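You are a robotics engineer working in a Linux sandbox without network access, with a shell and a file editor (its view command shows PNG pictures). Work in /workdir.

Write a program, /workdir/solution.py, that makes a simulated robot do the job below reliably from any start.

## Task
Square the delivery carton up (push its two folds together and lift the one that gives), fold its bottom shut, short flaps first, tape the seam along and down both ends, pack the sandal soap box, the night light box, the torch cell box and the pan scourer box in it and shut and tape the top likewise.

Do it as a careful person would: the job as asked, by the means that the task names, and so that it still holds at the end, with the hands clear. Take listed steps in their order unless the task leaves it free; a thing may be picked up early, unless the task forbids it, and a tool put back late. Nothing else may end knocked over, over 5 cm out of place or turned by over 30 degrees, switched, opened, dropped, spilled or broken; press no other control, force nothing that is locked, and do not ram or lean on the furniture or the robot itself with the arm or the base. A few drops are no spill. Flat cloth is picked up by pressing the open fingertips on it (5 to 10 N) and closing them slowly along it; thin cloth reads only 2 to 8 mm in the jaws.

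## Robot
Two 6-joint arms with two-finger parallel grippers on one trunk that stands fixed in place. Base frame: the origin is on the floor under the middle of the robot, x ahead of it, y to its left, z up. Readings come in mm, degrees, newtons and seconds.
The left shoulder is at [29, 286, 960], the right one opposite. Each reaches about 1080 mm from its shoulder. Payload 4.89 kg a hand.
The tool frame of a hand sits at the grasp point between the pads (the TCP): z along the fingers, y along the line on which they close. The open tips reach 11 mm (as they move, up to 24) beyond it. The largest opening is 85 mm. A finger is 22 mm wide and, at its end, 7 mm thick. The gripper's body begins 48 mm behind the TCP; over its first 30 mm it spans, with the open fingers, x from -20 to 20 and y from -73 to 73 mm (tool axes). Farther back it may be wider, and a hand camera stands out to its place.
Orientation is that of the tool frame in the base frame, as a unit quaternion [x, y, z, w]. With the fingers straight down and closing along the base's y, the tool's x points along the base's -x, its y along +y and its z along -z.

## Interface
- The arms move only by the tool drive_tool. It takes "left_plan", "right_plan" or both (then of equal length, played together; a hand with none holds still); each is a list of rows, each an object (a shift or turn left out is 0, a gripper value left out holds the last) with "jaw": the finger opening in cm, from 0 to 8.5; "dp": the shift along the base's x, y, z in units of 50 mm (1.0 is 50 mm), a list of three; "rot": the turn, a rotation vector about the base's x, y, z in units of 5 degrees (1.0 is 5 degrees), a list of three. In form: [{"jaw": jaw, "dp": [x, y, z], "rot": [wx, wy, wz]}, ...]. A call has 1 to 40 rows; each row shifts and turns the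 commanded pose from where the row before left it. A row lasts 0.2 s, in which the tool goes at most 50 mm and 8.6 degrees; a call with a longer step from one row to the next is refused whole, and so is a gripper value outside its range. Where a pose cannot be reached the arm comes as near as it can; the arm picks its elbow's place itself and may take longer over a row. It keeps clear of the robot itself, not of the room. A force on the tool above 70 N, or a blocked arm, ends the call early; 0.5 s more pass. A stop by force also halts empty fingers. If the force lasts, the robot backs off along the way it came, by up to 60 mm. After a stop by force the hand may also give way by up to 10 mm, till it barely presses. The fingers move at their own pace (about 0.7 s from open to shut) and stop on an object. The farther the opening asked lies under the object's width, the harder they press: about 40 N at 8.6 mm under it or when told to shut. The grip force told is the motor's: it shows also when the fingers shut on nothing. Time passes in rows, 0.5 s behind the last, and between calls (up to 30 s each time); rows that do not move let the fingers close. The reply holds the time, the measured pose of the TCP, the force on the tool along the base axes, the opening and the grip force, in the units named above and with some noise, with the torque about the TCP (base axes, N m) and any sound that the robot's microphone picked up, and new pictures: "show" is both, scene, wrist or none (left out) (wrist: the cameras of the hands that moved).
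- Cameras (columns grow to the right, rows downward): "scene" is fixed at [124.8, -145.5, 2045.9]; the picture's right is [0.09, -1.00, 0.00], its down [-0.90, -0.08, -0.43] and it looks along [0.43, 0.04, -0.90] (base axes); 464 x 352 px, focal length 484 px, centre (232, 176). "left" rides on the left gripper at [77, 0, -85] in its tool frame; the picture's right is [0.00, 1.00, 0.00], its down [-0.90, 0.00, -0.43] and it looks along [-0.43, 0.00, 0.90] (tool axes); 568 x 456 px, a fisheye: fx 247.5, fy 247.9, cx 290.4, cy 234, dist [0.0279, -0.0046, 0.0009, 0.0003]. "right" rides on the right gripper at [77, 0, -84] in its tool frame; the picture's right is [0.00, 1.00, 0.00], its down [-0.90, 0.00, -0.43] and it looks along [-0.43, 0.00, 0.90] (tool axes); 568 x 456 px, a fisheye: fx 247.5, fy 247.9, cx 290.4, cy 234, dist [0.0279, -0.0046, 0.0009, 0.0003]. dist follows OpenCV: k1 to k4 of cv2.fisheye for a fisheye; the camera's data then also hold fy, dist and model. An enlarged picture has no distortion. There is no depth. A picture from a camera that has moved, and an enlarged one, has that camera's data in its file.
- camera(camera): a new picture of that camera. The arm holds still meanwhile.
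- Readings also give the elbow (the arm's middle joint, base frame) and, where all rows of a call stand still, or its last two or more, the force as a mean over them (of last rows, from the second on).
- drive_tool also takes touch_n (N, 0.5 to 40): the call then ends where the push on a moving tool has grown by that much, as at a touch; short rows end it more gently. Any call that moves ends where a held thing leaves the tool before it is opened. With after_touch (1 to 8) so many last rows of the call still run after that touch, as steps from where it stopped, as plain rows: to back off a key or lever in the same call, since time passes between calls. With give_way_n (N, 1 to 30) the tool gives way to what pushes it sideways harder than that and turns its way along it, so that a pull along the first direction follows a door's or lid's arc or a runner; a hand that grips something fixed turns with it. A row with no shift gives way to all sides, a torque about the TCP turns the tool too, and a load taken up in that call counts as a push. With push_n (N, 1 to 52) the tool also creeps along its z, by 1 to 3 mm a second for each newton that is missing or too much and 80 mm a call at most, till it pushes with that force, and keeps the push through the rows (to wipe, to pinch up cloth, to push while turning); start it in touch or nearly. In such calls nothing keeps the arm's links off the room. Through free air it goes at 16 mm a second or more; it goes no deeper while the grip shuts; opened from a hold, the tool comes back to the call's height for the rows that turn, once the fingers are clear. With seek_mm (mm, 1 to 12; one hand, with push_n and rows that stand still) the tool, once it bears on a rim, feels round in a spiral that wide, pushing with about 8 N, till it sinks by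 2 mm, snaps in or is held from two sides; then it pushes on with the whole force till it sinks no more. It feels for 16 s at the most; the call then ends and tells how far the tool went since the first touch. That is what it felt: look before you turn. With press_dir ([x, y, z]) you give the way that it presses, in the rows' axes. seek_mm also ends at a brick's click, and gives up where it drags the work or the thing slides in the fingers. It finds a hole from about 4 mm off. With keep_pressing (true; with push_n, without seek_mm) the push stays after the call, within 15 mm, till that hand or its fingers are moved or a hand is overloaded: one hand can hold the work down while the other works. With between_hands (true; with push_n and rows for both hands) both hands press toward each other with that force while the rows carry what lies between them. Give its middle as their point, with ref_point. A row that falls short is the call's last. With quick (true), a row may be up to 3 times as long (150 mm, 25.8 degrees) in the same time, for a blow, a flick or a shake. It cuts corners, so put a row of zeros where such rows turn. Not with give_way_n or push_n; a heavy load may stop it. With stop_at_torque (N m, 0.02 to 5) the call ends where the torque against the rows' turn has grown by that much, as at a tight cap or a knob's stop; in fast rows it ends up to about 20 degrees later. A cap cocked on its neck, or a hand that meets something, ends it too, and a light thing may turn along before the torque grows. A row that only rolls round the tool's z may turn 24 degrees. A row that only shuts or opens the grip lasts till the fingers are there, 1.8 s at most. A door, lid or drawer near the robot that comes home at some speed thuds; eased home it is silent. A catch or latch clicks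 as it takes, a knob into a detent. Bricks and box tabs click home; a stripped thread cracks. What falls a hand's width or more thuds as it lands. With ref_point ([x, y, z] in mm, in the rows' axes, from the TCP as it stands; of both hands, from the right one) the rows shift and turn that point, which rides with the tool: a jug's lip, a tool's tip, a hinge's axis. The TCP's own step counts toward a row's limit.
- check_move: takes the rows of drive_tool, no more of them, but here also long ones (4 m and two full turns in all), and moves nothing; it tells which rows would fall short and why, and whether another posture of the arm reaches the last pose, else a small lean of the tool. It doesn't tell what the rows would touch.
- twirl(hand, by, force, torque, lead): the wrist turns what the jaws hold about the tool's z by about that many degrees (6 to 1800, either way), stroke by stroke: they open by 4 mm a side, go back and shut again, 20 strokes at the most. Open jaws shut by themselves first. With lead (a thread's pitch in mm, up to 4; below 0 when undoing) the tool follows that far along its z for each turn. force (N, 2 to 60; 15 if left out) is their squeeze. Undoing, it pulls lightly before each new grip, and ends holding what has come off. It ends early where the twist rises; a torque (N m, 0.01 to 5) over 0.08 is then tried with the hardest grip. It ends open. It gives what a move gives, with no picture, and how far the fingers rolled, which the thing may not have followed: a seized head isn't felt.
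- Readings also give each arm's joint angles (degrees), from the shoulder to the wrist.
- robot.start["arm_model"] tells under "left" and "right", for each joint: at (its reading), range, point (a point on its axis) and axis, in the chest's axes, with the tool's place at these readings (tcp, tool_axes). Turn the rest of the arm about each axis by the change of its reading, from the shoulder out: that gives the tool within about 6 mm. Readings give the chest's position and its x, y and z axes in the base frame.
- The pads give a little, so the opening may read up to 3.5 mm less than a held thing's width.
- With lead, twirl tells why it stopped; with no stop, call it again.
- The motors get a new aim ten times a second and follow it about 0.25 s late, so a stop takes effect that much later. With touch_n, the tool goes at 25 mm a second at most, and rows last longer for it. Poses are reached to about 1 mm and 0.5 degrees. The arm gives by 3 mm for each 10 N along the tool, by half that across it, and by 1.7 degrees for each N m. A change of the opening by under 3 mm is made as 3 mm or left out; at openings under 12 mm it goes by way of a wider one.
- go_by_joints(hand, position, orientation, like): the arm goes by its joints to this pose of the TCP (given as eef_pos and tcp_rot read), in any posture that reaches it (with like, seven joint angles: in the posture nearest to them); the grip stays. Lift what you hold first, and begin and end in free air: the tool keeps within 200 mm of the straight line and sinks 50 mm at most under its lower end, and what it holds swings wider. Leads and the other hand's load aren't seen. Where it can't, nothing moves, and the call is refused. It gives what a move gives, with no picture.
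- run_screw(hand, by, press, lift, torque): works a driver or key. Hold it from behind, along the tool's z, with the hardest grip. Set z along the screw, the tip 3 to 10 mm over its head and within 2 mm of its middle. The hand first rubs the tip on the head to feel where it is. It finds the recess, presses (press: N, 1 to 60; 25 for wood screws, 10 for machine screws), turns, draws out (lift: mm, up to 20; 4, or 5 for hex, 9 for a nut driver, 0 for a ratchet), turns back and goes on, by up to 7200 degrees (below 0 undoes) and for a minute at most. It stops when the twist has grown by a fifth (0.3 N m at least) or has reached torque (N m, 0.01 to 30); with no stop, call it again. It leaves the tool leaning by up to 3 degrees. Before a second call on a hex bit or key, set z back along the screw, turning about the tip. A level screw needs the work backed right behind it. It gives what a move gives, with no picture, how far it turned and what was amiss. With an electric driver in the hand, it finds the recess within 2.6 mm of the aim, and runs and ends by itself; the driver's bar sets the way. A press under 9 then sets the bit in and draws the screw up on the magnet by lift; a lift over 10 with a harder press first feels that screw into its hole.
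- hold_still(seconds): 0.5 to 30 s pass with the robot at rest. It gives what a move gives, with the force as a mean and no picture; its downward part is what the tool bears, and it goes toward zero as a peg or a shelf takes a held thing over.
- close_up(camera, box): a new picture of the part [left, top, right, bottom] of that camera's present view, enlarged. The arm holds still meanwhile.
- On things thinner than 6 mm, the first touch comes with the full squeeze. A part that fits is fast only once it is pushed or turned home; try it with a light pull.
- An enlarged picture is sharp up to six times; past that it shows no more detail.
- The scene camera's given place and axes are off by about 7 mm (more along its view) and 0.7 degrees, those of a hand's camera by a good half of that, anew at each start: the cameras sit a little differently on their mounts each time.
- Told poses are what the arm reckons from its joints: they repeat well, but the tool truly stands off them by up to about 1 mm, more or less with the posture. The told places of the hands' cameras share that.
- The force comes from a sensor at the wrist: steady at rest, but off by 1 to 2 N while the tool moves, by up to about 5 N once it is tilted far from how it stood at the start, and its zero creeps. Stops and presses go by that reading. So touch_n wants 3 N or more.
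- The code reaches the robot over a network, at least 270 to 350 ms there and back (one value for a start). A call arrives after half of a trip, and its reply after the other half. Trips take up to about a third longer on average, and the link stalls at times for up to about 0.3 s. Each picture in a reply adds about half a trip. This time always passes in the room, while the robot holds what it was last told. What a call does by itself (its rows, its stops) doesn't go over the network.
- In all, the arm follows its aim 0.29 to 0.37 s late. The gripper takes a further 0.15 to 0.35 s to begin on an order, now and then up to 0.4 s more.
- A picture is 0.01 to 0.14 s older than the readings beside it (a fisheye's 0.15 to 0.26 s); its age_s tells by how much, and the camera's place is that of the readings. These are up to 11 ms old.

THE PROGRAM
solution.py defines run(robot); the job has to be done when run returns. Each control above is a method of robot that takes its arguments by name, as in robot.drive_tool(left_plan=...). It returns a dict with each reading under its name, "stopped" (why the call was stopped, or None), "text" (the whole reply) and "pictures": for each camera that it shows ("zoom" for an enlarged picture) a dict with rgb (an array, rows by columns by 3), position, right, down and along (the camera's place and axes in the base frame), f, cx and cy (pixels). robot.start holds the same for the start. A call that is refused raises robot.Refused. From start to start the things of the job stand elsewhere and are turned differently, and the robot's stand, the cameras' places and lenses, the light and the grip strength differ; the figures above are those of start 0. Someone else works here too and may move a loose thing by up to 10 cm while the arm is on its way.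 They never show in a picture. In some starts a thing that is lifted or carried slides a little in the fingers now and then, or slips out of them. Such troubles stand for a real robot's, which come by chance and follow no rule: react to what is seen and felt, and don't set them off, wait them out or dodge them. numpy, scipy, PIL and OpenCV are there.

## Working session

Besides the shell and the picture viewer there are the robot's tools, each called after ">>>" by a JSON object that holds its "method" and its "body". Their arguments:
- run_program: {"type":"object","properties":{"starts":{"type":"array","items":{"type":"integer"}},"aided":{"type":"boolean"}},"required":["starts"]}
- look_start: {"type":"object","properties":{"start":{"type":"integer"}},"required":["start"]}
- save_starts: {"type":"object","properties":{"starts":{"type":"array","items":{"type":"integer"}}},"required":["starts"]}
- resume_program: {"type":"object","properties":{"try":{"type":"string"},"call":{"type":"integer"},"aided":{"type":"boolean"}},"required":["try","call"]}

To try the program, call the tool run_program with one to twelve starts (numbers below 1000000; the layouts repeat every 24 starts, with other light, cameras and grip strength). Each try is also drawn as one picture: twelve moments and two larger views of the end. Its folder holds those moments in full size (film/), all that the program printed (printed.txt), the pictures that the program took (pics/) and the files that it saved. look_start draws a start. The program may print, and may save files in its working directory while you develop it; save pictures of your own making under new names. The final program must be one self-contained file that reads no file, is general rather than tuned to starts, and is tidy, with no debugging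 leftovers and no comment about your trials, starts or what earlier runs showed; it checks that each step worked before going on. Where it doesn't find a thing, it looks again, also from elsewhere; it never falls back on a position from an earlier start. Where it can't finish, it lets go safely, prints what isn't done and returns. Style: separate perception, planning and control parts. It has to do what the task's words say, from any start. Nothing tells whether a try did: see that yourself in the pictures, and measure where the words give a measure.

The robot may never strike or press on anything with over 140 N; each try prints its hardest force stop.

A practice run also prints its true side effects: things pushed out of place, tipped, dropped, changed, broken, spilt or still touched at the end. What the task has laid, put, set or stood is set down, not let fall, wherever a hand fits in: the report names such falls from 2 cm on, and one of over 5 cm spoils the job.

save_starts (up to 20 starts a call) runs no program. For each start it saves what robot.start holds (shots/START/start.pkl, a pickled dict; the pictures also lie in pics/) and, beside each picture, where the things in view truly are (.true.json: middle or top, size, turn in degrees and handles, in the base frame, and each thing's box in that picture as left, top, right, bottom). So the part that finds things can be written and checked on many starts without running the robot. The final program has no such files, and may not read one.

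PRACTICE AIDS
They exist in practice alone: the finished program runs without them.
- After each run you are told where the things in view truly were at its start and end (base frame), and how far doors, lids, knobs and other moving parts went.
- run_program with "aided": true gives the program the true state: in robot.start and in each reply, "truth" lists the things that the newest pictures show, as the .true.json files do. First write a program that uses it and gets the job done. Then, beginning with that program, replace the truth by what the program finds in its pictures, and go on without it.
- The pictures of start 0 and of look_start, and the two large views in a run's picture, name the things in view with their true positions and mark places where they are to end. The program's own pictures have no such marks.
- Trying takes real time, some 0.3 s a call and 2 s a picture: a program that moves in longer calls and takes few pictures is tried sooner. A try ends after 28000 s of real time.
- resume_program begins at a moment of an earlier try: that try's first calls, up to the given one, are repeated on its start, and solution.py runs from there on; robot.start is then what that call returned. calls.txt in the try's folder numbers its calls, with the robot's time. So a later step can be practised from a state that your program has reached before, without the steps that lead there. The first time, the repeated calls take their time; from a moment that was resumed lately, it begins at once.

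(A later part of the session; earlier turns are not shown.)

```bash
cd /workdir && cat src/70_job.py
```

```text
# ======================================================================================
# The job
# ======================================================================================
SURVEY = [{"left": (560, 120, 1150, 180), "right": (560, -440, 1150, 180)},
          {"left": (580, 0, 1090, 90), "right": (580, -340, 1090, 270)},
          {"left": (580, 0, 1090, 250), "right": (580, -360, 1090, 110)}]
WORK_YAWS = np.arange(-100, -19, 10)
Hold = namedtuple("Hold", "thing grip")
TRIES = 4


class NoPlace(Failed):
    """A thing cannot be brought to any place that suits what is to be done."""


class Worker:
    """Looking, travelling and approaching: what all steps of the job have in common."""

    def __init__(self, robot):
        self.arms, self.scene = Arms(robot), Scene()
        self.cameras = {name: Camera() for name in (*HANDS, "scene")}
        self.held, self.fallen = {}, None
        self.reserved = {}  # places that are kept free for the gun
        self.failures = 0  # of the step in hand

    @property
    def wanted_room(self):
        return 6 + 8 * self.failures

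    def space(self, handled=None):
        kept = [] if handled is self.scene.gun else self.reserved.values()
        return Space(self.scene, handled, [apply(planar(place, self.scene.height), solid) for place in kept for solid in GUN_BULK])

    def look(self, cameras):
        return [View(self.arms.picture(name), self.cameras[name]) for name in cameras]

    def glance_round(self, thing, views):
        """Whether views of a thing show that one of its neighbours has been moved."""
        scene, in_hand = self.scene, [hold.thing for hold in self.held.values()]
        return scene.glance([other for other in (scene.gun, scene.tray, *scene.boxes)
                             if other.place is not None and other not in (thing, *in_hand)], views)

    def take(self, hand, thing, grip):
        self.held[hand] = Hold(thing, grip)
        self.arms.carrying.add(hand)

    def check_hold(self, hand):
        if not self.arms.grips(hand):
            raise Slipped(f"the {self.held[hand].thing.name} has slipped out")

    def release(self, hand, jaw):
        del self.held[hand]
        self.arms.carrying.discard(hand)
        self.arms.set_jaws(**{hand: jaw})

    def note_fall(self):
        """What was held lies somewhere under the hand now."""
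        hand, (thing, grip) = self.held.popitem()
        self.arms.carrying.clear()
        self.fallen, thing.place = thing, place_of(self.arms.measured(hand) @ np.linalg.inv(grip))

    def travel(self, goals, jaws=None, keep=()):
        """Bring hands through free air to their goals. A hand with none goes to rest, unless it is to `keep` still."""
        arms = self.arms
        goals = {**REST, **{hand: arms.aim[hand] for hand in keep}, **goals}
        jaws = {hand: jaw for hand, jaw in (jaws or {}).items() if hand not in self.held}
        widest = {hand: max(jaws.get(hand, 0), min(arms.width(hand), 85)) for hand in HANDS}
        loads = {hand: load_of(hold.thing.balls, hold.grip) for hand, hold in self.held.items()}
        way = Space(self.scene, absent=[hold.thing for hold in self.held.values()]).route(arms.aim, goals, widest, loads, keep)
        arms.jaw.update(jaws)
        arms.glide(way, 36 if self.held else 48)
        arms.forget_aims([hand for hand in HANDS if hand not in keep])

    def survey_views(self, offset=0 * Z):
        """Pictures of the whole table, from above all that stands on it."""
        arms, views = self.arms, []
        for stations in SURVEY:
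            goals = {hand: pose_of(station[:3] + offset, heading(station[3]), -Z) for hand, station in stations.items()}
            if self.scene.table.place is None:
                arms.glide(overhead_way(arms.aim, goals), 48)
            else:
                self.travel(goals, dict(left=85, right=85))
            views += self.look(HANDS)
        return views

    def view_from(self, distance, **lookouts):
        """Pictures taken by hands, each of its own point and from one of its azimuths."""
        space, goals = self.space(), {}
        for hand, (target, azimuths) in lookouts.items():
            plan, margin = space.best(lookout_options(hand, target, distance, azimuths), np.eye(4), self.arms.aim)
            if margin > 5:
                goals[hand] = plan.phases["hover"][hand][0]
                space.idle[hand] = arm_body(hand, goals[hand], 85)
        self.travel(goals, dict(left=85, right=85))
        return self.look(goals)

    def inspect(self, thing):
        """Find a thing anew, from farther and farther off. Returns how far it has moved."""
        scene, views = self.scene, []
        hands = HANDS if thing is scene.carton else ["right" if thing is scene.gun else "left"]
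        hands = [hand for hand in hands if hand not in self.held]
        target = apply(scene.pose(thing), np.vstack(thing.solids())).mean(0)
        for distance, azimuths in ((330, (135, 110, 160, 80)), (430, (80, 110, 50, 160))):
            views += self.view_from(distance, **{hand: (target, -SIDES[hand] * np.array(azimuths)) for hand in hands})
            if len(views) > (thing is scene.carton):
                shifted = scene.follow(thing, views)
                if shifted is not None:
                    self.glance_round(thing, views)
                    return shifted
        if not scene.discover(thing, self.survey_views()):
            raise Failed(f"the {thing.name} is not to be seen")
        return math.inf

    def seek_fallen(self):
        """Find what has fallen, looking first from the side on which the carton does not hide it."""
        scene, thing, views = self.scene, self.fallen, []
        spot = scene.pose(thing)[:3, 3]
        away = math.degrees(math.atan2(*(thing.place - scene.carton.place)[1::-1]))
        for distance, bearings in ((380, (60, 85, 30, 110)), (480, (110, 80, 140, 170))):
            sides = away + np.outer((1, -1), bearings) * np.sign(cosd(away))
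            views += self.view_from(distance, left=(spot, sides[0]), right=(spot, sides[1]))
            found = len(views) > 1 and scene.rediscover(thing, views)
            if found:
                break
        if thing in scene.boxes and scene.over_carton(thing):
            thing.place = None
        elif not found and not scene.rediscover(thing, self.survey_views()):
            raise Failed(f"the {thing.name} has fallen out of sight")
        self.fallen = None

    def choose(self, thing, options):
        plan, margin = self.space(thing).best(options, self.scene.pose(thing), self.arms.aim)
        if margin < -6:
            raise Failed(f"there is no room to work on the {thing.name}")
        return plan

    def approach(self, thing, options):
        """Hover over a thing and make sure that it is still there. `options` makes the manoeuvres to choose from."""
        trusted = False
        for _ in range(5):
            plan = self.choose(thing, options())
            self.travel({hand: poses[0] for hand, poses in plan.phases["hover"].items()}, plan.jaws)
            views = self.look(plan.phases["hover"])
            shifted = 0 if trusted else self.scene.confirm(thing, views)
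            if shifted is None:
                trusted = self.inspect(thing) < UNMOVED
            elif shifted <= UNMOVED and not self.glance_round(thing, views):
                again = self.choose(thing, options())
                if all(rows_between(poses[0], self.arms.aim[hand], 25) < 1 for hand, poses in again.phases["hover"].items()):
                    return again
                return plan
        raise Failed(f"the {thing.name} does not keep still")

    def find_place(self, thing, places, solids, wishes, gap, way_there, least=3):
        """The best place for a thing to which one of the manoeuvres `way_there(target)` can bring it.

        A wish is a list of steps that are to be done there, with `least` room; a later wish is a humbler one.
        """
        space, pose = self.space(thing), self.scene.pose(thing)
        for steps in wishes:
            enough = max(least, 3 if steps is wishes[-1] else SCANT)
            for place, margin in itertools.islice(space.ranked_places(places, solids, steps, gap), 60):
                target = self.scene.way_to(thing, place)
                if margin > enough and space.best(way_there(target), pose)[1] > (0 if steps is wishes[-1] else 5):
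                    return place
        raise NoPlace(f"there is no place to work on the {thing.name}")

    def back_off(self):
        """Raise the hands clear of whatever they were at, as far as the shelf lets them."""
        arms = self.arms
        arms.forget_aims()
        if self.scene.table.place is None:
            return
        overhead = Space(self.scene, absent=[thing for thing in self.scene.things() if thing is not self.scene.table])
        for height in (20, 40, 60):
            lifts = {}
            for (hand, aim), way in itertools.product(arms.aim.items(), (Z, Z - X)):
                if aim[2, 3] < 1150 and overhead.margin(arm_body(hand, shift(height * way) @ aim, 85), touching=True) > 0:
                    lifts.setdefault(hand, height * way)
            if lifts:
                arms.nudge(15, touch=30, **lifts)


class Job(Worker):
    def __init__(self, robot):
        super().__init__(robot)
        self.troubles = (Failed, robot.Refused)
        self.middle = LYING  # the height of the middle of the carton's walls
        self.bend = 0  # how many times the short flaps have been bent on this end of the carton
        self.strip_laid = False  # and not looked at yet
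        self.gun_home = None  # where the gun belongs while it is parked elsewhere

    @property
    def rim(self):
        return self.middle + HALF_WALL

    def steps(self):
        def shutting(end):
            return [(f"fold the {end} shut", self.shut_flaps), (f"tape the {end}", self.tape_seam)]

        return [("find the things", self.find_things), ("make the tape gun ready", self.ready_gun),
                ("square the carton up", self.square_up), ("stand the carton up", self.stand_up), *shutting("bottom"),
                ("put the tape gun aside", self.fetch_gun),
                ("lay the carton on its side", self.lay_down), ("set the carton on its bottom", self.set_upright),
                ("open the top", self.splay_flaps),
                *[(f"pack the {box.name}", functools.partial(self.pack, box)) for box in self.scene.boxes],
                *shutting("top"), ("put the tape gun back", self.return_gun), ("clear the hands", lambda: self.travel({}))]

    # ---- finding ----
    def find_things(self):
        scene, views = self.scene, []
        drawn_in = {hand: X * min(0, 560 - aim[0, 3]) for hand, aim in self.arms.aim.items()}  # from under the shelf
        self.arms.move({hand: moved(aim[None], drawn_in[hand], drawn_in[hand] + Z * (1150 - aim[2, 3]))
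                        for hand, aim in self.arms.aim.items()}, 30)
        for offset in (0 * Z, -80 * Y + 60 * Z, -90 * X + 90 * Y):
            scene.table.place = None
            views += self.survey_views(offset)
            views += self.look(["scene"])
            missing = scene.survey(views)
            if not missing:
                break
        else:
            raise Failed("not to be seen: " + ", ".join(thing.name for thing in missing))
        on_table = scene.room_on_table(apply(scene.pose(scene.carton), FEELING_SPOTS)) > 40
        plan = self.choose(scene.carton, feeling_options(FEELING_SPOTS[on_table]))
        (hand, ready), = plan.phases["ready"].items()
        self.travel({hand: plan.phases["hover"][hand][0]}, plan.jaws)
        self.arms.move({hand: ready}, 20, settle=2)
        if not self.arms.nudge(2, touch=4, **{hand: -45 * Z}):
            raise Failed("the table is not where it seemed to be")
        self.arms.wait(0.5)
        scene.correct_height(self.arms.measured(hand)[2, 3] - tip_length(60), views)
        self.arms.move(plan.phases["hover"])

    # ---- squaring ----
    def make_room(self):
        """Slide the flat carton to where it can be squared, if it does not lie there already."""
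        arms, scene, carton = self.arms, self.scene, self.scene.carton
        steps = [squaring_options(FLAT)]

        def options(target):
            return self.space(carton).paired(dragging_steps(target), scene.pose(carton))

        gun_aside = False
        for _ in range(5):
            room = self.space(carton).room_for(steps, scene.pose(carton))
            if room > self.wanted_room:
                return
            places = places_near(carton.place, 180, 20, np.arange(-130, -29, 10), FLAT_MIDDLE)
            try:
                place = self.find_place(carton, places, carton.solids(), [steps], 10, options, room + 5)
            except NoPlace:
                if room > 0 or gun_aside:
                    return
                self.park_gun(100)
                gun_aside = True
                continue
            plan = self.approach(carton, lambda: options(scene.way_to(carton, place)))
            unloaded = {hand: arms.force(hand) for hand in HANDS}
            arms.move({hand: poses[:1] for hand, poses in plan.phases["press"].items()})
            arms.move(plan.phases["press"], 3, settle=2)
            sunk = {hand: arms.press_down(hand, 7, unloaded[hand]) for hand in HANDS}
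            arms.move({hand: shift(-sunk[hand] * Z) @ poses for hand, poses in plan.phases["drag"].items()}, 7)
            arms.move(plan.phases["leave"])
            carton.place = place
            self.inspect(carton)
        raise Failed("the flat carton does not slide")

    def square_up(self):
        arms, carton = self.arms, self.scene.carton
        if len(carton.form):
            self.inspect(carton)
        angle = carton.form[0] if len(carton.form) else FLAT
        if angle < STILL_FLAT:
            self.make_room()
        plan = self.approach(carton, lambda: squaring_options(angle))
        if arms.move(plan.phases["ready"], 12, touch=15):
            raise Failed("a hand met something beside the carton")
        carton.become([("card", tube_shape)], [90], [20], others=[[FLAT], [30], [60]])
        arms.move(plan.phases["squeeze"], 4)
        if arms.move(plan.phases["lift"], 6, touch=30):
            raise Failed("neither fold gives")
        arms.move(plan.phases["let go"], 15)
        arms.move(plan.phases["bend"], 7)
        arms.wait(20)
        arms.move(plan.phases["leave"], 12)
        corner = np.linalg.inv(self.scene.pose(carton)) @ plan.phases["lift"]["left"][-1] @ [-11, 0, tip_length(60), 1]
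        carton.place = carton.place + (corner[0] + 117) * heading(carton.place[2])
        self.inspect(carton)
        if abs(carton.form[0] - 90) > 5:
            raise Failed("the carton does not stay square")

    # ---- turning the carton ----
    def bring(self, steps, later=()):
        """Move the carton, if need be, to where these steps can be done, and if possible the later ones too."""
< truncated lines 296-374 >
...  raise Failed("the long flaps do not give")
        self.arms.wait(4)
        self.arms.move(plan.phases["leave"], 20)
        if self.expect_flaps(0, -24).max() > -12:
            raise Failed("the long flaps have sprung back")

    def shut_flaps(self):
        arms, carton = self.arms, self.scene.carton
        self.bring(folding_steps(self.rim), taping_steps(self.rim))
        long = carton.form[2:].mean()
        plan = self.approach(carton, lambda: short_folding_options(self.rim, min(153 + 3 * self.bend, 160)))
        self.bend += 1
        if arms.move(plan.phases["ready"], 15, touch=12) or arms.move(plan.phases["fold"], 8, touch=25):
            raise Failed("the short flaps do not give")
        arms.move(plan.phases["bend"], 5, touch=16)
        arms.wait(min(12 * self.bend, 30))
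        arms.move(plan.phases["leave"], 20)
        self.expect_flaps(90, long)

        plan = self.approach(carton, lambda: long_folding_options(self.rim))
        if arms.move(plan.phases["ready"], 15, touch=12) or arms.move(plan.phases["begin"], 8, touch=18):
            arms.move({hand: poses[::-1] for hand, poses in plan.phases["ready"].items()}, 15)
            raise Failed("the short flaps are in the long ones' way")
        arms.move(plan.phases["fold"], 6, touch=25)
        arms.wait(8)
        arms.move(plan.phases["leave"], 20)
        if self.expect_flaps(90, 53).min() < 35:
            raise Failed("the long flaps have sprung back")

    # ---- the tape gun ----
    def grip_gun(self, options):
        arms, gun = self.arms, self.scene.gun
        plan = self.approach(gun, options)
        if arms.move(plan.phases["reach"], 12, touch=12):
            raise Failed("the fingers met something by the tape gun")
        arms.set_jaws(right=0)
        if not 15 < arms.width("right") < 26:
            arms.set_jaws(right=50)
            raise Failed("the fingers missed the tape gun's handle")
        self.take("right", gun, np.linalg.inv(self.scene.pose(gun)) @ arms.aim["right"])
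        self.reserved.setdefault("rest", gun.place)
        return plan

    def pick_gun(self):
        plan = self.grip_gun(lambda: gun_handling_options([TAPING_GRIP]))
        self.arms.move(plan.phases["lift"], 15, settle=2)
        self.check_gun()

    def see_gun(self):
        """See how the gun sits in the fingers now. Returns its grip, or None."""
        self.check_hold("right")
        grip = gun_in_hand(self.look(["right"]), self.arms.measured("right"), self.held["right"].grip)
        if grip is not None:
            self.take("right", self.scene.gun, grip)
        return grip

    def check_gun(self):
        if self.see_gun() is None:
            raise Failed("the tape gun sits askew in the fingers")
        return self.held["right"].grip

    def put_gun(self):
        """Lay the gun down where it was taken from."""
        arms, gun, place = self.arms, self.scene.gun, self.reserved["rest"]
        frame = planar(place, self.scene.height)
        self.travel(dict(right=shift(110 * Z) @ frame @ self.held["right"].grip))
        self.see_gun()
        down = frame @ self.held["right"].grip
        arms.move(dict(right=moved(down[None], 110 * Z, 25 * Z)), 20, settle=2)
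        arms.move(dict(right=moved(down[None], -4 * Z)), 2.5, touch=4)
        gun.place, gun.views = np.array(place), []
        del self.reserved["rest"]
        self.release("right", 50)
        arms.nudge(20, right=90 * Z - 25 * heading(place[2]))

    def fetch_gun(self):
        """Bring a gun that has fallen back to where it lay, the right way up."""
        scene, gun = self.scene, self.scene.gun
        if "rest" not in self.reserved:
            return
        rest = self.reserved["rest"]
        if rows_between(np.eye(4), scene.way_to(gun, rest), 30) < 1 and not gun.upside_down:
            del self.reserved["rest"]
            return
        fit_for_rest = [grip for grip in FETCHING_GRIPS if self.room_at_gun([grip], rest) > 0] or [TAPING_GRIP]
        grips = FETCHING_GRIPS if gun.upside_down else fit_for_rest
        if self.room_at_gun(grips, gun.place) < 3:
            self.free_gun(grips, 15)
        plan = self.grip_gun(lambda: gun_handling_options(grips))
        self.arms.move(plan.phases["lift"], 8, settle=2)
        if gun.upside_down:
            self.spin_gun(fit_for_rest)
        self.put_gun()

    def spin_gun(self, new_grips):
        arms, gun = self.arms, self.scene.gun
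        plan, margin = self.space(gun).best(gun_spinning_options(self.held["right"].grip, new_grips), np.eye(4), arms.aim)
        if margin < -6:
            raise Failed("there is no room to turn the tape gun over")
        self.travel({hand: poses[0] for hand, poses in plan.phases["hover"].items()}, plan.jaws)
        frame = arms.aim["right"] @ np.linalg.inv(self.held["right"].grip)
        self.hand_over(plan.phases["reach"], "right", frame)
        arms.move(plan.phases["stand back"], 15)
        arms.move(plan.phases["spin"], 20, settle=2)
        gun.roll_over()
        self.hand_over(plan.phases["take"], "left", frame)
        arms.move(plan.phases["leave"], 15)

    def hand_over(self, reach, giver, frame):
        """The other hand takes the gun, whose frame is `frame`."""
        taker, = reach
        self.arms.move(reach, 5, settle=2)
        self.arms.set_jaws(**{taker: 0})
        if not self.arms.grips(taker):
            self.arms.set_jaws(**{taker: 50})
            raise Failed("the fingers missed the tape gun's handle")
        self.release(giver, 50)
        self.take(taker, self.scene.gun, np.linalg.inv(frame) @ self.arms.aim[taker])

    def slide_gun(self, place):
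        gun = self.scene.gun
        plan = self.grip_gun(lambda: gun_sliding_options(gun.bulk, self.scene.way_to(gun, place)))
        if self.arms.move(plan.phases["slide"], 5, touch=15):
            raise Failed("the tape gun does not slide")
        gun.place, gun.views = np.array(place), []
        self.release("right", 50)
        self.arms.move(plan.phases["leave"], 20)

    def free_gun(self, grips, gap):
        """Slide the gun to where the arm can take it with one of these grips and it lies `gap` clear of everything."""
        gun = self.scene.gun
        places = places_near(gun.place, 240, 20, gun.place[2] + np.arange(-45, 46, 15))
        sliding = functools.partial(gun_sliding_options, gun.bulk)
        self.slide_gun(self.find_place(gun, places, gun.bulk, [[gun_handling_options(grips)]], gap, sliding))

    def park_gun(self, gap):
        self.free_gun([TAPING_GRIP], gap)
        former = self.reserved.pop("rest")
        if self.gun_home is None:
            self.gun_home = former

    def room_at_gun(self, grips, place):
        return self.space(self.scene.gun).room_for([gun_handling_options(grips)], planar(place, self.scene.height))

    def ready_gun(self):
        self.fetch_gun()
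        if self.room_at_gun([TAPING_GRIP], self.scene.gun.place) < 3:
            self.park_gun(35)

    def return_gun(self):
        self.fetch_gun()
        if self.gun_home is not None:
            self.slide_gun(self.gun_home)
            self.reserved.clear()
            self.gun_home = None

    # ---- taping ----
    def tape_seam(self):
        if not self.strip_laid:
            self.ready_gun()
            self.bring(taping_steps(self.rim))
            self.pick_gun()
            self.strip_laid = self.lay_tape() or self.failures > 0
            self.put_gun()
        if not self.strip_laid:
            raise Failed("the tape may not stick all along")
        bare = self.untaped_stretches()
        self.strip_laid = False
        if bare:
            raise Failed("the tape is missing on " + " and ".join(bare))

    def untaped_stretches(self):
        carton = self.scene.carton
        ends = apply(self.scene.pose(carton), grid((-HALF_LENGTH, HALF_LENGTH), [0], [self.rim]))
        azimuths = carton.place[2] + np.array([0, -20, 20, -40, 40])
        views = self.view_from(290, left=(ends[0], azimuths + 180), right=(ends[1], azimuths))
        if self.scene.follow(carton, views) is None:
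            self.inspect(carton)
        return untaped(views, self.scene.pose(carton), self.rim)

    def lay_tape(self):
        """Returns whether the roller kept pressing, and the tape stayed whole, all the way."""
        arms, carton, track = self.arms, self.scene.carton, roller_track(self.rim)
        grip = self.held["right"].grip
        self.travel(dict(right=(shift(90 * Z) @ self.scene.pose(carton) @ gun_poses(track["over"], grip))[0]))
        arms.wait(0.6)
        unloaded_at_end = arms.force("right")
        self.approach(carton, lambda: tape_start_options(self.rim, grip))
        grip = self.check_gun()
        plan = self.choose(carton, tape_start_options(self.rim, grip))
        frame, unloaded = self.scene.pose(carton), arms.force("left")
        arms.move(plan.phases["hold"], 10, settle=2)
        arms.press_down("left", 22, unloaded)
        arms.move(plan.phases["ready"], 15, settle=4)
        roller = Roller(arms, frame, grip, (arms.force("right"), unloaded_at_end))
        arms.sounds = ""
        roller.roll(track["press"])
        forces = [roller.roll(track[leg]) for leg in ("up", "onto", "near third")]
        arms.move(plan.phases["let go"], 15)
        self.assume_flaps(90, 90)
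        self.travel({}, keep=["right"])
        forces += [roller.roll(track[leg]) for leg in ("middle third", "far third")]

        plan = self.choose(carton, tape_end_options(self.rim, grip))
        self.travel(dict(left=plan.phases["hover"]["left"][0]), plan.jaws, keep=["right"])
        unloaded = arms.force("left")
        arms.move(plan.phases["hold"], 10, settle=2)
        arms.press_down("left", 25, unloaded)
        roller.roll(track["over"], 4)
        forces += [roller.roll(track[leg], 4) for leg in ("half down", "down")]
        whole, arms.sounds = "snap" not in arms.sounds, ""
        for tip in CUT_TIPS:
            if "snap" not in arms.sounds:
                roller.roll(track["cut", tip], correct=False)
        arms.nudge(6, right=-25 * frame[:3, 0])
        arms.move(plan.phases["away"], 15)
        arms.move(plan.phases["let go"], 15)
        return whole and min(forces) > 4

    # ---- packing ----
    def picking_hands(self, box):
        margins = {hand: self.space(box).best(picking_options(box.goods, hand), self.scene.pose(box))[1] for hand in HANDS}
        return [hand for hand in HANDS if margins[hand] > min(0, max(margins.values()) - 3)]

    def packing_steps(self, boxes):
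        placing = [placing_options(box.goods, self.picking_hands(box)) for box in boxes if box.place is not None]
        return placing + [pushing_options(box.goods) for box in boxes if box.material is TORCH_CELLS]

    def pack(self, box):
        self.bring(self.packing_steps([box]), self.packing_steps(self.scene.boxes))
        if box.place is not None:
            self.place_box(box, self.pick_box(box))
        if box.material is TORCH_CELLS:
            self.push_box(box)
        self.inspect(self.scene.carton)

    def pick_box(self, box):
        """Returns the hand that took it."""
        arms, goods = self.arms, box.goods
        hand, = self.choose(self.scene.carton, placing_options(goods, self.picking_hands(box))).jaws
        plan = self.approach(box, lambda: picking_options(goods, hand))
        if arms.move(plan.phases["reach"], 10, touch=8):
            raise Failed(f"the fingers met something by the {box.name}")
        arms.set_jaws(**{hand: goods.size[1] - 5})
        if not arms.grips(hand):
            arms.set_jaws(**plan.jaws)
            raise Failed(f"the fingers missed the {box.name}")
        self.take(hand, box, box_grip(goods))
        arms.move(plan.phases["lift"], 15)
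        return hand

    def place_box(self, box, hand):
        arms = self.arms
        plan = self.approach(self.scene.carton, lambda: placing_options(box.goods, [hand]))
        self.check_hold(hand)
        if arms.move(plan.phases["enter"], 12, touch=6):
            raise Failed(f"the {box.name} does not go in")
        arms.move(plan.phases["lower"], 3, touch=4)
        if arms.aim[hand][2, 3] - plan.phases["lower"][hand][-1, 2, 3] > 15 and not self.failures:
            raise Failed(f"the {box.name} does not go all the way down")
        box.place = None
        self.release(hand, plan.jaws[hand])
        arms.move(plan.phases["leave"], 20)

    def push_box(self, box):
        plan = self.approach(self.scene.carton, lambda: pushing_options(box.goods))
        if not self.arms.move(plan.phases["enter"], 12, touch=6):
            self.arms.move(plan.phases["push"], 4, touch=8)
            self.arms.move(plan.phases["leave"], 20)
        elif self.failures < TRIES - 1:
            raise Failed(f"the {box.name} is not where it was put")
        else:
            self.arms.move(plan.phases["hover"], 20)

    # ---- when a step goes wrong ----
    def put_back(self):
        """Return what the hands hold to where it was taken from."""
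        for hand, hold in list(self.held.items()):
            if hold.thing is self.scene.gun and hand == "right":
                self.put_gun()
            else:
                self.travel({hand: shift(120 * Z) @ self.scene.pose(hold.thing) @ hold.grip})
                self.set_down(hand)

    def set_down(self, hand):
        """Lower what a hand holds until it rests on something, and let go."""
        arms = self.arms
        arms.nudge(5, touch=5, **{hand: Z * (self.scene.height - arms.aim[hand][2, 3])})
        self.release(hand, min(arms.width(hand) + 18, 85))
        arms.nudge(20, **{hand: 100 * Z})

    def attempt(self, name, step):
        """Do a step, beginning anew with empty hands where it goes wrong. Returns whether it is done."""
        for failures in range(TRIES):
            self.failures = failures
            try:
                if failures:
                    self.back_off()
                    self.put_back()
                if self.fallen:
                    self.seek_fallen()
                step()
                return True
            except self.troubles as trouble:
                print(f"Could not {name}: {trouble}")
                if isinstance(trouble, Slipped):
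                    self.note_fall()
        return False

    def give_up(self):
        """Leave all things set down and the hands clear, as far as that can be done."""
        for step in (self.back_off, self.put_back, lambda: [self.set_down(hand) for hand in list(self.held)],
                     self.return_gun, lambda: self.travel({})):
            with contextlib.suppress(*self.troubles):
                step()


def run(robot):
    job = Job(robot)
    steps = job.steps()
    for done, (name, step) in enumerate(steps):
        if not job.attempt(name, step):
            job.give_up()
            print("Not done:", "; ".join(name for name, _ in steps[done:]))
            return
    print("The carton is packed and taped.")
```

```bash
cd /workdir && sed -n 292,378p src/70_job.py
```

```text
    # ---- turning the carton ----
    def bring(self, steps, later=()):
        """Move the carton, if need be, to where these steps can be done, and if possible the later ones too."""
        carton = self.scene.carton
        room = self.space(carton).room_for(steps, self.scene.pose(carton))
        if room < self.wanted_room:
            with contextlib.suppress(NoPlace):
                self.carry(0, self.middle, carton.solids(), [[*later, *steps], steps][not later:], room + 5)
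                self.inspect(carton)

    def turn_carton(self, turns, middle, solids, wishes):
        """Give the carton a quarter turn that leaves its walls' middle at the height `middle`, unless that is done."""
        if self.middle == middle:
            return
        try:
            self.carry(turns, middle, solids, wishes)
        except NoPlace:
            self.bring(carrying_steps(self.middle, np.eye(4), middle, turns))
            self.carry(turns, middle, solids, wishes)

    def carry(self, turns, middle, solids, wishes, least=3):
        """Clamp the carton between the hands, turn it and set it down at the best place for what follows."""
        arms, scene, carton = self.arms, self.scene, self.scene.carton

        def options(target):
            return self.space(carton).paired(carrying_steps(self.middle, target, middle, turns), scene.pose(carton))

        places = places_near(carton.place, 250, 25, WORK_YAWS)
        wishes = [steps + landing_steps(middle, turns) for steps in wishes]
        place = self.find_place(carton, places, solids, wishes, 25, options, least)
        plan = self.approach(carton, lambda: options(scene.way_to(carton, place)))

        def squeeze(along):
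            return (arms.force("right") - arms.force("left") - unloaded) @ along / 2

        if arms.move({hand: poses[:1] for hand, poses in plan.phases["near"].items()}, touch=12, settle=2):
            raise Failed("a hand met something beside the carton")
        unloaded = arms.force("right") - arms.force("left")
        arms.move(plan.phases["near"], 6)
        arms.move(plan.phases["squeeze"], 2, settle=2)
        if squeeze(heading(carton.place[2])) < 8:
            arms.move({hand: poses[::-1] for hand, poses in plan.phases["near"].items()}, 8)
            raise Failed("the hands have no hold on the carton")
        arms.move(plan.phases["carry"], 14)
        arms.move(plan.phases["lower"], 8)
        arms.move(plan.phases["release"], 5)
        arms.move(plan.phases["leave"])
        carton.place, carton.views, self.middle = place, [], middle

    def stand_up(self):
        folding, taping = folding_steps(RIM_ON_FLAPS), taping_steps(RIM_ON_FLAPS)
        self.turn_carton(1, ON_FLAPS, standing_shape(RIM_ON_FLAPS, 0, 0, 0, 0), [taping + folding, folding, []])
        self.expect_flaps(0, 0)

    def lay_down(self):
        self.turn_carton(-1, LYING, lying_shape(1), [carrying_steps(LYING, np.eye(4), ON_BOTTOM, -1), []])
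        self.scene.carton.become([("card", lying_shape(1))])
        self.inspect(self.scene.carton)

    def set_upright(self):
        if self.gun_home is not None:
            self.reserved["home"] = self.gun_home
        packing = [splaying_options(RIM_ON_BOTTOM)] + self.packing_steps(self.scene.boxes) + folding_steps(RIM_ON_BOTTOM)
        self.turn_carton(-1, ON_BOTTOM, standing_shape(RIM_ON_BOTTOM, 0, 0, -25, -25), [taping_steps(RIM_ON_BOTTOM) + packing, packing, []])
        self.bend = 0
        self.expect_flaps(0, 0)

    # ---- the flaps ----
    def assume_flaps(self, short, long):
        self.scene.carton.become([("card", functools.partial(standing_shape, self.rim))], [short, short, long, long], [4, 4, 8, 8])

    def expect_flaps(self, short, long):
        """Look at the standing carton, whose flaps should be near these angles. Returns the long flaps' angles."""
        self.assume_flaps(short, long)
        self.inspect(self.scene.carton)
        return self.scene.carton.form[2:]

    def splay_flaps(self):
        self.bring([splaying_options(self.rim)], self.packing_steps(self.scene.boxes))
        plan = self.approach(self.scene.carton, lambda: splaying_options(self.rim))
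        if self.arms.move(plan.phases["ready"], 15, touch=12) or self.arms.move(plan.phases["bend"], 6, touch=20):
            raise Failed("the long flaps do not give")
        self.arms.wait(4)
        self.arms.move(plan.phases["leave"], 20)
        if self.expect_flaps(0, -24).max() > -12:
            raise Failed("the long flaps have sprung back")
```

```bash
cd /workdir && cat src/55_planner.py
```

```text
# ======================================================================================
# Planning: clearances, the choice of manoeuvres and places, and routes through free air
# ======================================================================================
AMPLE, SCANT, ROUTE_GAP = 25.0, 8.0, 15.0
DETOURS = np.array([(0, 0, 70), (0, 0, 160), (-130, 0, 50)])
Roadmap = namedtuple("Roadmap", "ends moves lengths remaining")
REST = {"left": pose_of([430, 330, 1180], -X, -Z), "right": pose_of([430, -560, 1180], -X, -Z)}


class Obstacles:
    """Convex solids as their faces' planes."""

    def __init__(self, solids):
        faces = [np.unique(ConvexHull(solid).equations.round(3), axis=0) for solid in solids]
        most = max(map(len, faces), default=1)
        padded = [np.vstack([f, np.repeat(f[:1], most - len(f), 0)]) for f in faces]
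        self.planes = np.array(padded + [[[0, 0, 0, 999]] * most], np.float32)

    def gaps(self, centres, radii=0.0):
        """The gaps of balls [..., n, 3] to the solids; a little short by their edges."""
        beyond = centres.astype(np.float32) @ self.planes[..., :3].reshape(-1, 3).T + self.planes[..., 3].ravel()
        return beyond.reshape(*centres.shape[:-1], *self.planes.shape[:2]).max(-1).min(-1) - radii

    def gap(self, centres, radii=0.0):
        return self.gaps(centres, radii).min(-1)


class Space:
    """The room as it is believed to be. `handled` may be touched by the hands; `absent` is not there."""

    def __init__(self, scene, handled=None, reserved=(), absent=()):
        def solids(things):
            return [apply(scene.pose(thing), solid) for thing in things for solid in thing.solids()]

        present = [thing for thing in scene.things() if thing not in absent]
        self.scene, self.idle = scene, {hand: arm_body(hand, REST[hand], 85) for hand in HANDS}
        self.handled = Obstacles(solids([thing for thing in present if thing is handled]))
        self.others = Obstacles(solids([thing for thing in present if thing is not handled]) + list(reserved))

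    def gaps(self, body, touching=False):
        """The gaps of an arm's balls to the things and the table, which the fingers may be `touching`."""
        radii = body.radii + np.pad(LINK_BULGES, (0, len(body.radii) - len(LINK_BULGES)))
        gaps = body.centres[..., 2] - radii - self.scene.height
        if touching:
            gaps[..., FINGERS.start:] = np.inf
        gaps[..., ARM] = np.minimum(gaps[..., ARM], self.handled.gaps(body.centres[..., ARM, :], radii[ARM]))
        return np.minimum(gaps, self.others.gaps(body.centres, radii))

    def margin(self, body, touching=False):
        return np.minimum(body.room, self.gaps(body, touching).min(-1))

    def margins(self, manoeuvre, frames):
        """How much room a manoeuvre leaves when it is done in each of the frames [n, 4, 4]."""
        keys = {hand: [] for hand in manoeuvre.jaws}
        for phase, share in itertools.product(manoeuvre.phases.values(), (0, 0.35, 0.7, 1)):
            if share == 1 or max(map(len, phase.values())) > 3:
                for hand, poses in keys.items():
                    poses.append(phase[hand][round(share * (len(phase[hand]) - 1))] if hand in phase else poses[-1])
        bodies = [arm_body(hand, frames[:, None] @ np.array(poses), manoeuvre.jaws[hand], manoeuvre.loads.get(hand))
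                  for hand, poses in keys.items()]
        margins = [self.margin(body, touching=True).min(-1) for body in bodies]
        margins += [180 - abs(np.diff(body.joints, axis=-2)).max((-1, -2), initial=0) for body in bodies]
        idle = [self.idle[hand] for hand in HANDS if hand not in keys]
        margins.append(arms_gap(*bodies, *idle, manoeuvre.slack).min(-1))
        if manoeuvre.swept is not None:
            margins.append(self.others.gap(apply(frames, manoeuvre.swept)) + 10)
        return np.minimum.reduce(margins)

    def best(self, options, frame, now=None):
        """The roomiest option, carried into the base frame, and its margin. Of equals, the one nearest to `now`."""
        def effort(option):
            hover = option.phases["hover"]
            return sum(abs(inverse_kinematics(hand, frame @ hover[hand][0])[0] - inverse_kinematics(hand, now[hand])[0]).max()
                       for hand in hover) if now else 0

        margins = [self.margins(option, frame[None])[0] for option in options]
        merits = [min(margin, AMPLE) + min(margin, SCANT) - option.cost - 0.03 * effort(option) - k * min(0.15, 5 / len(options))
                  for k, (margin, option) in enumerate(zip(margins, options))]
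        option = options[np.argmax(merits)]
        phases = {name: {hand: frame @ poses for hand, poses in phase.items()} for name, phase in option.phases.items()}
        return option._replace(phases=phases), margins[np.argmax(merits)]

    def paired(self, steps, frame):
        """Two-handed options, made of the roomiest of each hand's."""
        tops = [sorted(options, key=lambda option: -min(self.margins(option, frame[None])[0], AMPLE))[:2] for options in steps]
        return [joined(*pair) for pair in itertools.product(*tops)]

    def room_for(self, steps, frame):
        return min(max(self.margins(option, frame[None])[0] for option in options) for options in steps)

    def ranked_places(self, places, solids, steps, gap):
        """Of `places`, listed by preference, those where a shape stands free and all steps can be done, best first.

        A step is a list of options. Yields places with their margins.
        """
        outline_points = np.vstack([np.vstack(solids)] + [(solid + np.roll(solid, k, 0)) / 2 for solid in solids for k in (1, 2, 4)])
        frames = planar(places, self.scene.height)
        footing = AMPLE + np.minimum(self.scene.room_on_table(apply(frames, np.vstack(solids))).min(-1) - 5, 0) / 2.5
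        places, frames, footing = (values[footing > 0] for values in (places, frames, footing))
        later = []
        for first in range(0, len(places), 150):
            chunk = slice(first, first + 150)
            margins = np.minimum(self.others.gap(apply(frames[chunk], outline_points)) - gap + AMPLE / 2, footing[chunk])
            for options in steps:
                reached = np.full(len(margins), -999.0)
                for option in options:
                    wanting = (margins > 0) & (reached < margins)
                    if wanting.any():
                        reached[wanting] = np.maximum(reached[wanting], self.margins(option, frames[chunk][wanting]))
                margins = np.minimum(margins, reached)
            yield from ((place, margin) for place, margin in zip(places[chunk], margins) if margin >= AMPLE)
            later += [(place, margin) for place, margin in zip(places[chunk], margins) if 0 < margin < AMPLE]
        yield from sorted(later, key=lambda entry: -entry[1])

    def route(self, starts, goals, jaws, loads, still):
        """Both hands' poses along a way, by the joints, from `starts` to `goals` that keeps clear of everything.

        The hands named in `still` make no detours.
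        """
        random = np.random.default_rng(0)
        for scattered in (0, 5, 12):
            detours = np.vstack([DETOURS, random.normal([-50, 0, 60], 110, (scattered, 3))])
            way = common_way(*(self._roadmap(hand, starts[hand], goals[hand], jaws[hand], loads.get(hand),
                                             None if hand in still else detours) for hand in HANDS))
            if way:
                return way
        raise Failed("there is no clear way for the arms")

    def _roadmap(self, hand, start, goal, jaw, load, detours):
        """An arm's clear moves between stations; the first two stations are its start and its goal."""
        ends = arm_body(hand, np.array([start, goal]), jaw, load)
        stations = ends.joints
        if detours is not None:
            others = arm_body(hand, np.vstack([REST[hand][None], shift(detours) @ start, shift(detours) @ goal]), jaw, load)
            stations = np.vstack([stations, others.joints[self.margin(others) > 0]])
        first, second = np.triu_indices(len(stations))
        t = np.linspace(0, 1, 25)[:, None]
        poses = forward_kinematics(hand, (1 - t) * stations[first, None] + t * stations[second, None])[0]
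        body = arm_body(hand, poses, jaw, load)
        wanted = wanted_gaps(body.centres, ends.centres, self.margin(ends))
        clear = ((self.gaps(body) >= wanted).all(-1) & (body.room >= wanted.max(-1))).all(-1)
        travels = np.linalg.norm(np.diff(body.centres, axis=1), axis=-1).max(-1).sum(-1)
        moves, lengths = {}, np.full((len(stations),) * 2, np.inf)
        for k in np.flatnonzero(clear):
            for key, order in (((first[k], second[k]), 1), ((second[k], first[k]), -1)):
                moves[key], lengths[key] = (poses[k, ::order], body._replace(centres=body.centres[k, ::order])), travels[k]
        remaining = lengths[:, 1]
        for _ in stations:
            remaining = (lengths + remaining).min(-1)
        return Roadmap(ends, moves, lengths, remaining)


def wanted_gaps(centres, end_centres, end_gaps):
    """The gaps that balls [..., n, 3] should keep along a way. Near its two ends they may be as small as the least there."""
    away = np.linalg.norm(centres[..., None, :, :] - end_centres, axis=-1)
    return np.minimum(ROUTE_GAP, (end_gaps[:, None] - 4 + 0.08 * away).min(-2))


def common_way(left, right):
    """The shortest way through both arms' roadmaps on which they keep clear of each other, or None."""
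    end_centres, end_gaps = np.hstack([left.ends.centres, right.ends.centres]), arms_gap(left.ends, right.ends)
    queue, reached = [(0, 0, ((0, 0), (0, 0)))], set()
    for _ in range(6000):
        if not queue:
            break
        _, cost, way = heapq.heappop(queue)
        (i, j), (k, m) = way[-2:]
        if (k, m) in reached:
            continue
        a, b = left.moves[i, k][1], right.moves[j, m][1]
        if (arms_gap(a, b) < wanted_gaps(np.hstack([a.centres, b.centres]), end_centres, end_gaps).max(-1)).any():
            continue
        if (k, m) == (1, 1):
            return {hand: np.vstack([roadmap.moves[key][0] for key in zip(stations[1:], stations[2:])])
                    for hand, roadmap, stations in zip(HANDS, (left, right), zip(*way))}
        reached.add((k, m))
        costs = cost + 40 + left.lengths[k][:, None] + right.lengths[m]
        totals = costs + left.remaining[:, None] + right.remaining
        for station in map(tuple, np.argwhere(np.isfinite(totals)).tolist()):
            if station not in reached:
                heapq.heappush(queue, (totals[station], costs[station], way + (station,)))
    return None


def overhead_way(starts, goals):
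    """The direct way by the joints, for hands that are high above everything."""
    t = np.linspace(0, 1, 49)[:, None]
    return {hand: forward_kinematics(hand, (1 - t) * inverse_kinematics(hand, starts[hand])[0]
                                     + t * inverse_kinematics(hand, goals[hand])[0])[0] for hand in HANDS}


def places_near(place, reach, step, yaws, pivot=0.0):
    """Places about `place`, the nearest first. `pivot` is the shape's middle along its x."""
    steps = np.arange(-reach, reach + 1, step)
    offsets = grid(steps, steps, np.asarray(yaws) - place[2])
    offsets = offsets[np.argsort(np.linalg.norm(offsets * [1, 1, 2], axis=1), kind="stable")]
    return place + offsets + pivot * (heading(place[2]) - heading(place[2] + offsets[:, 2]))
```

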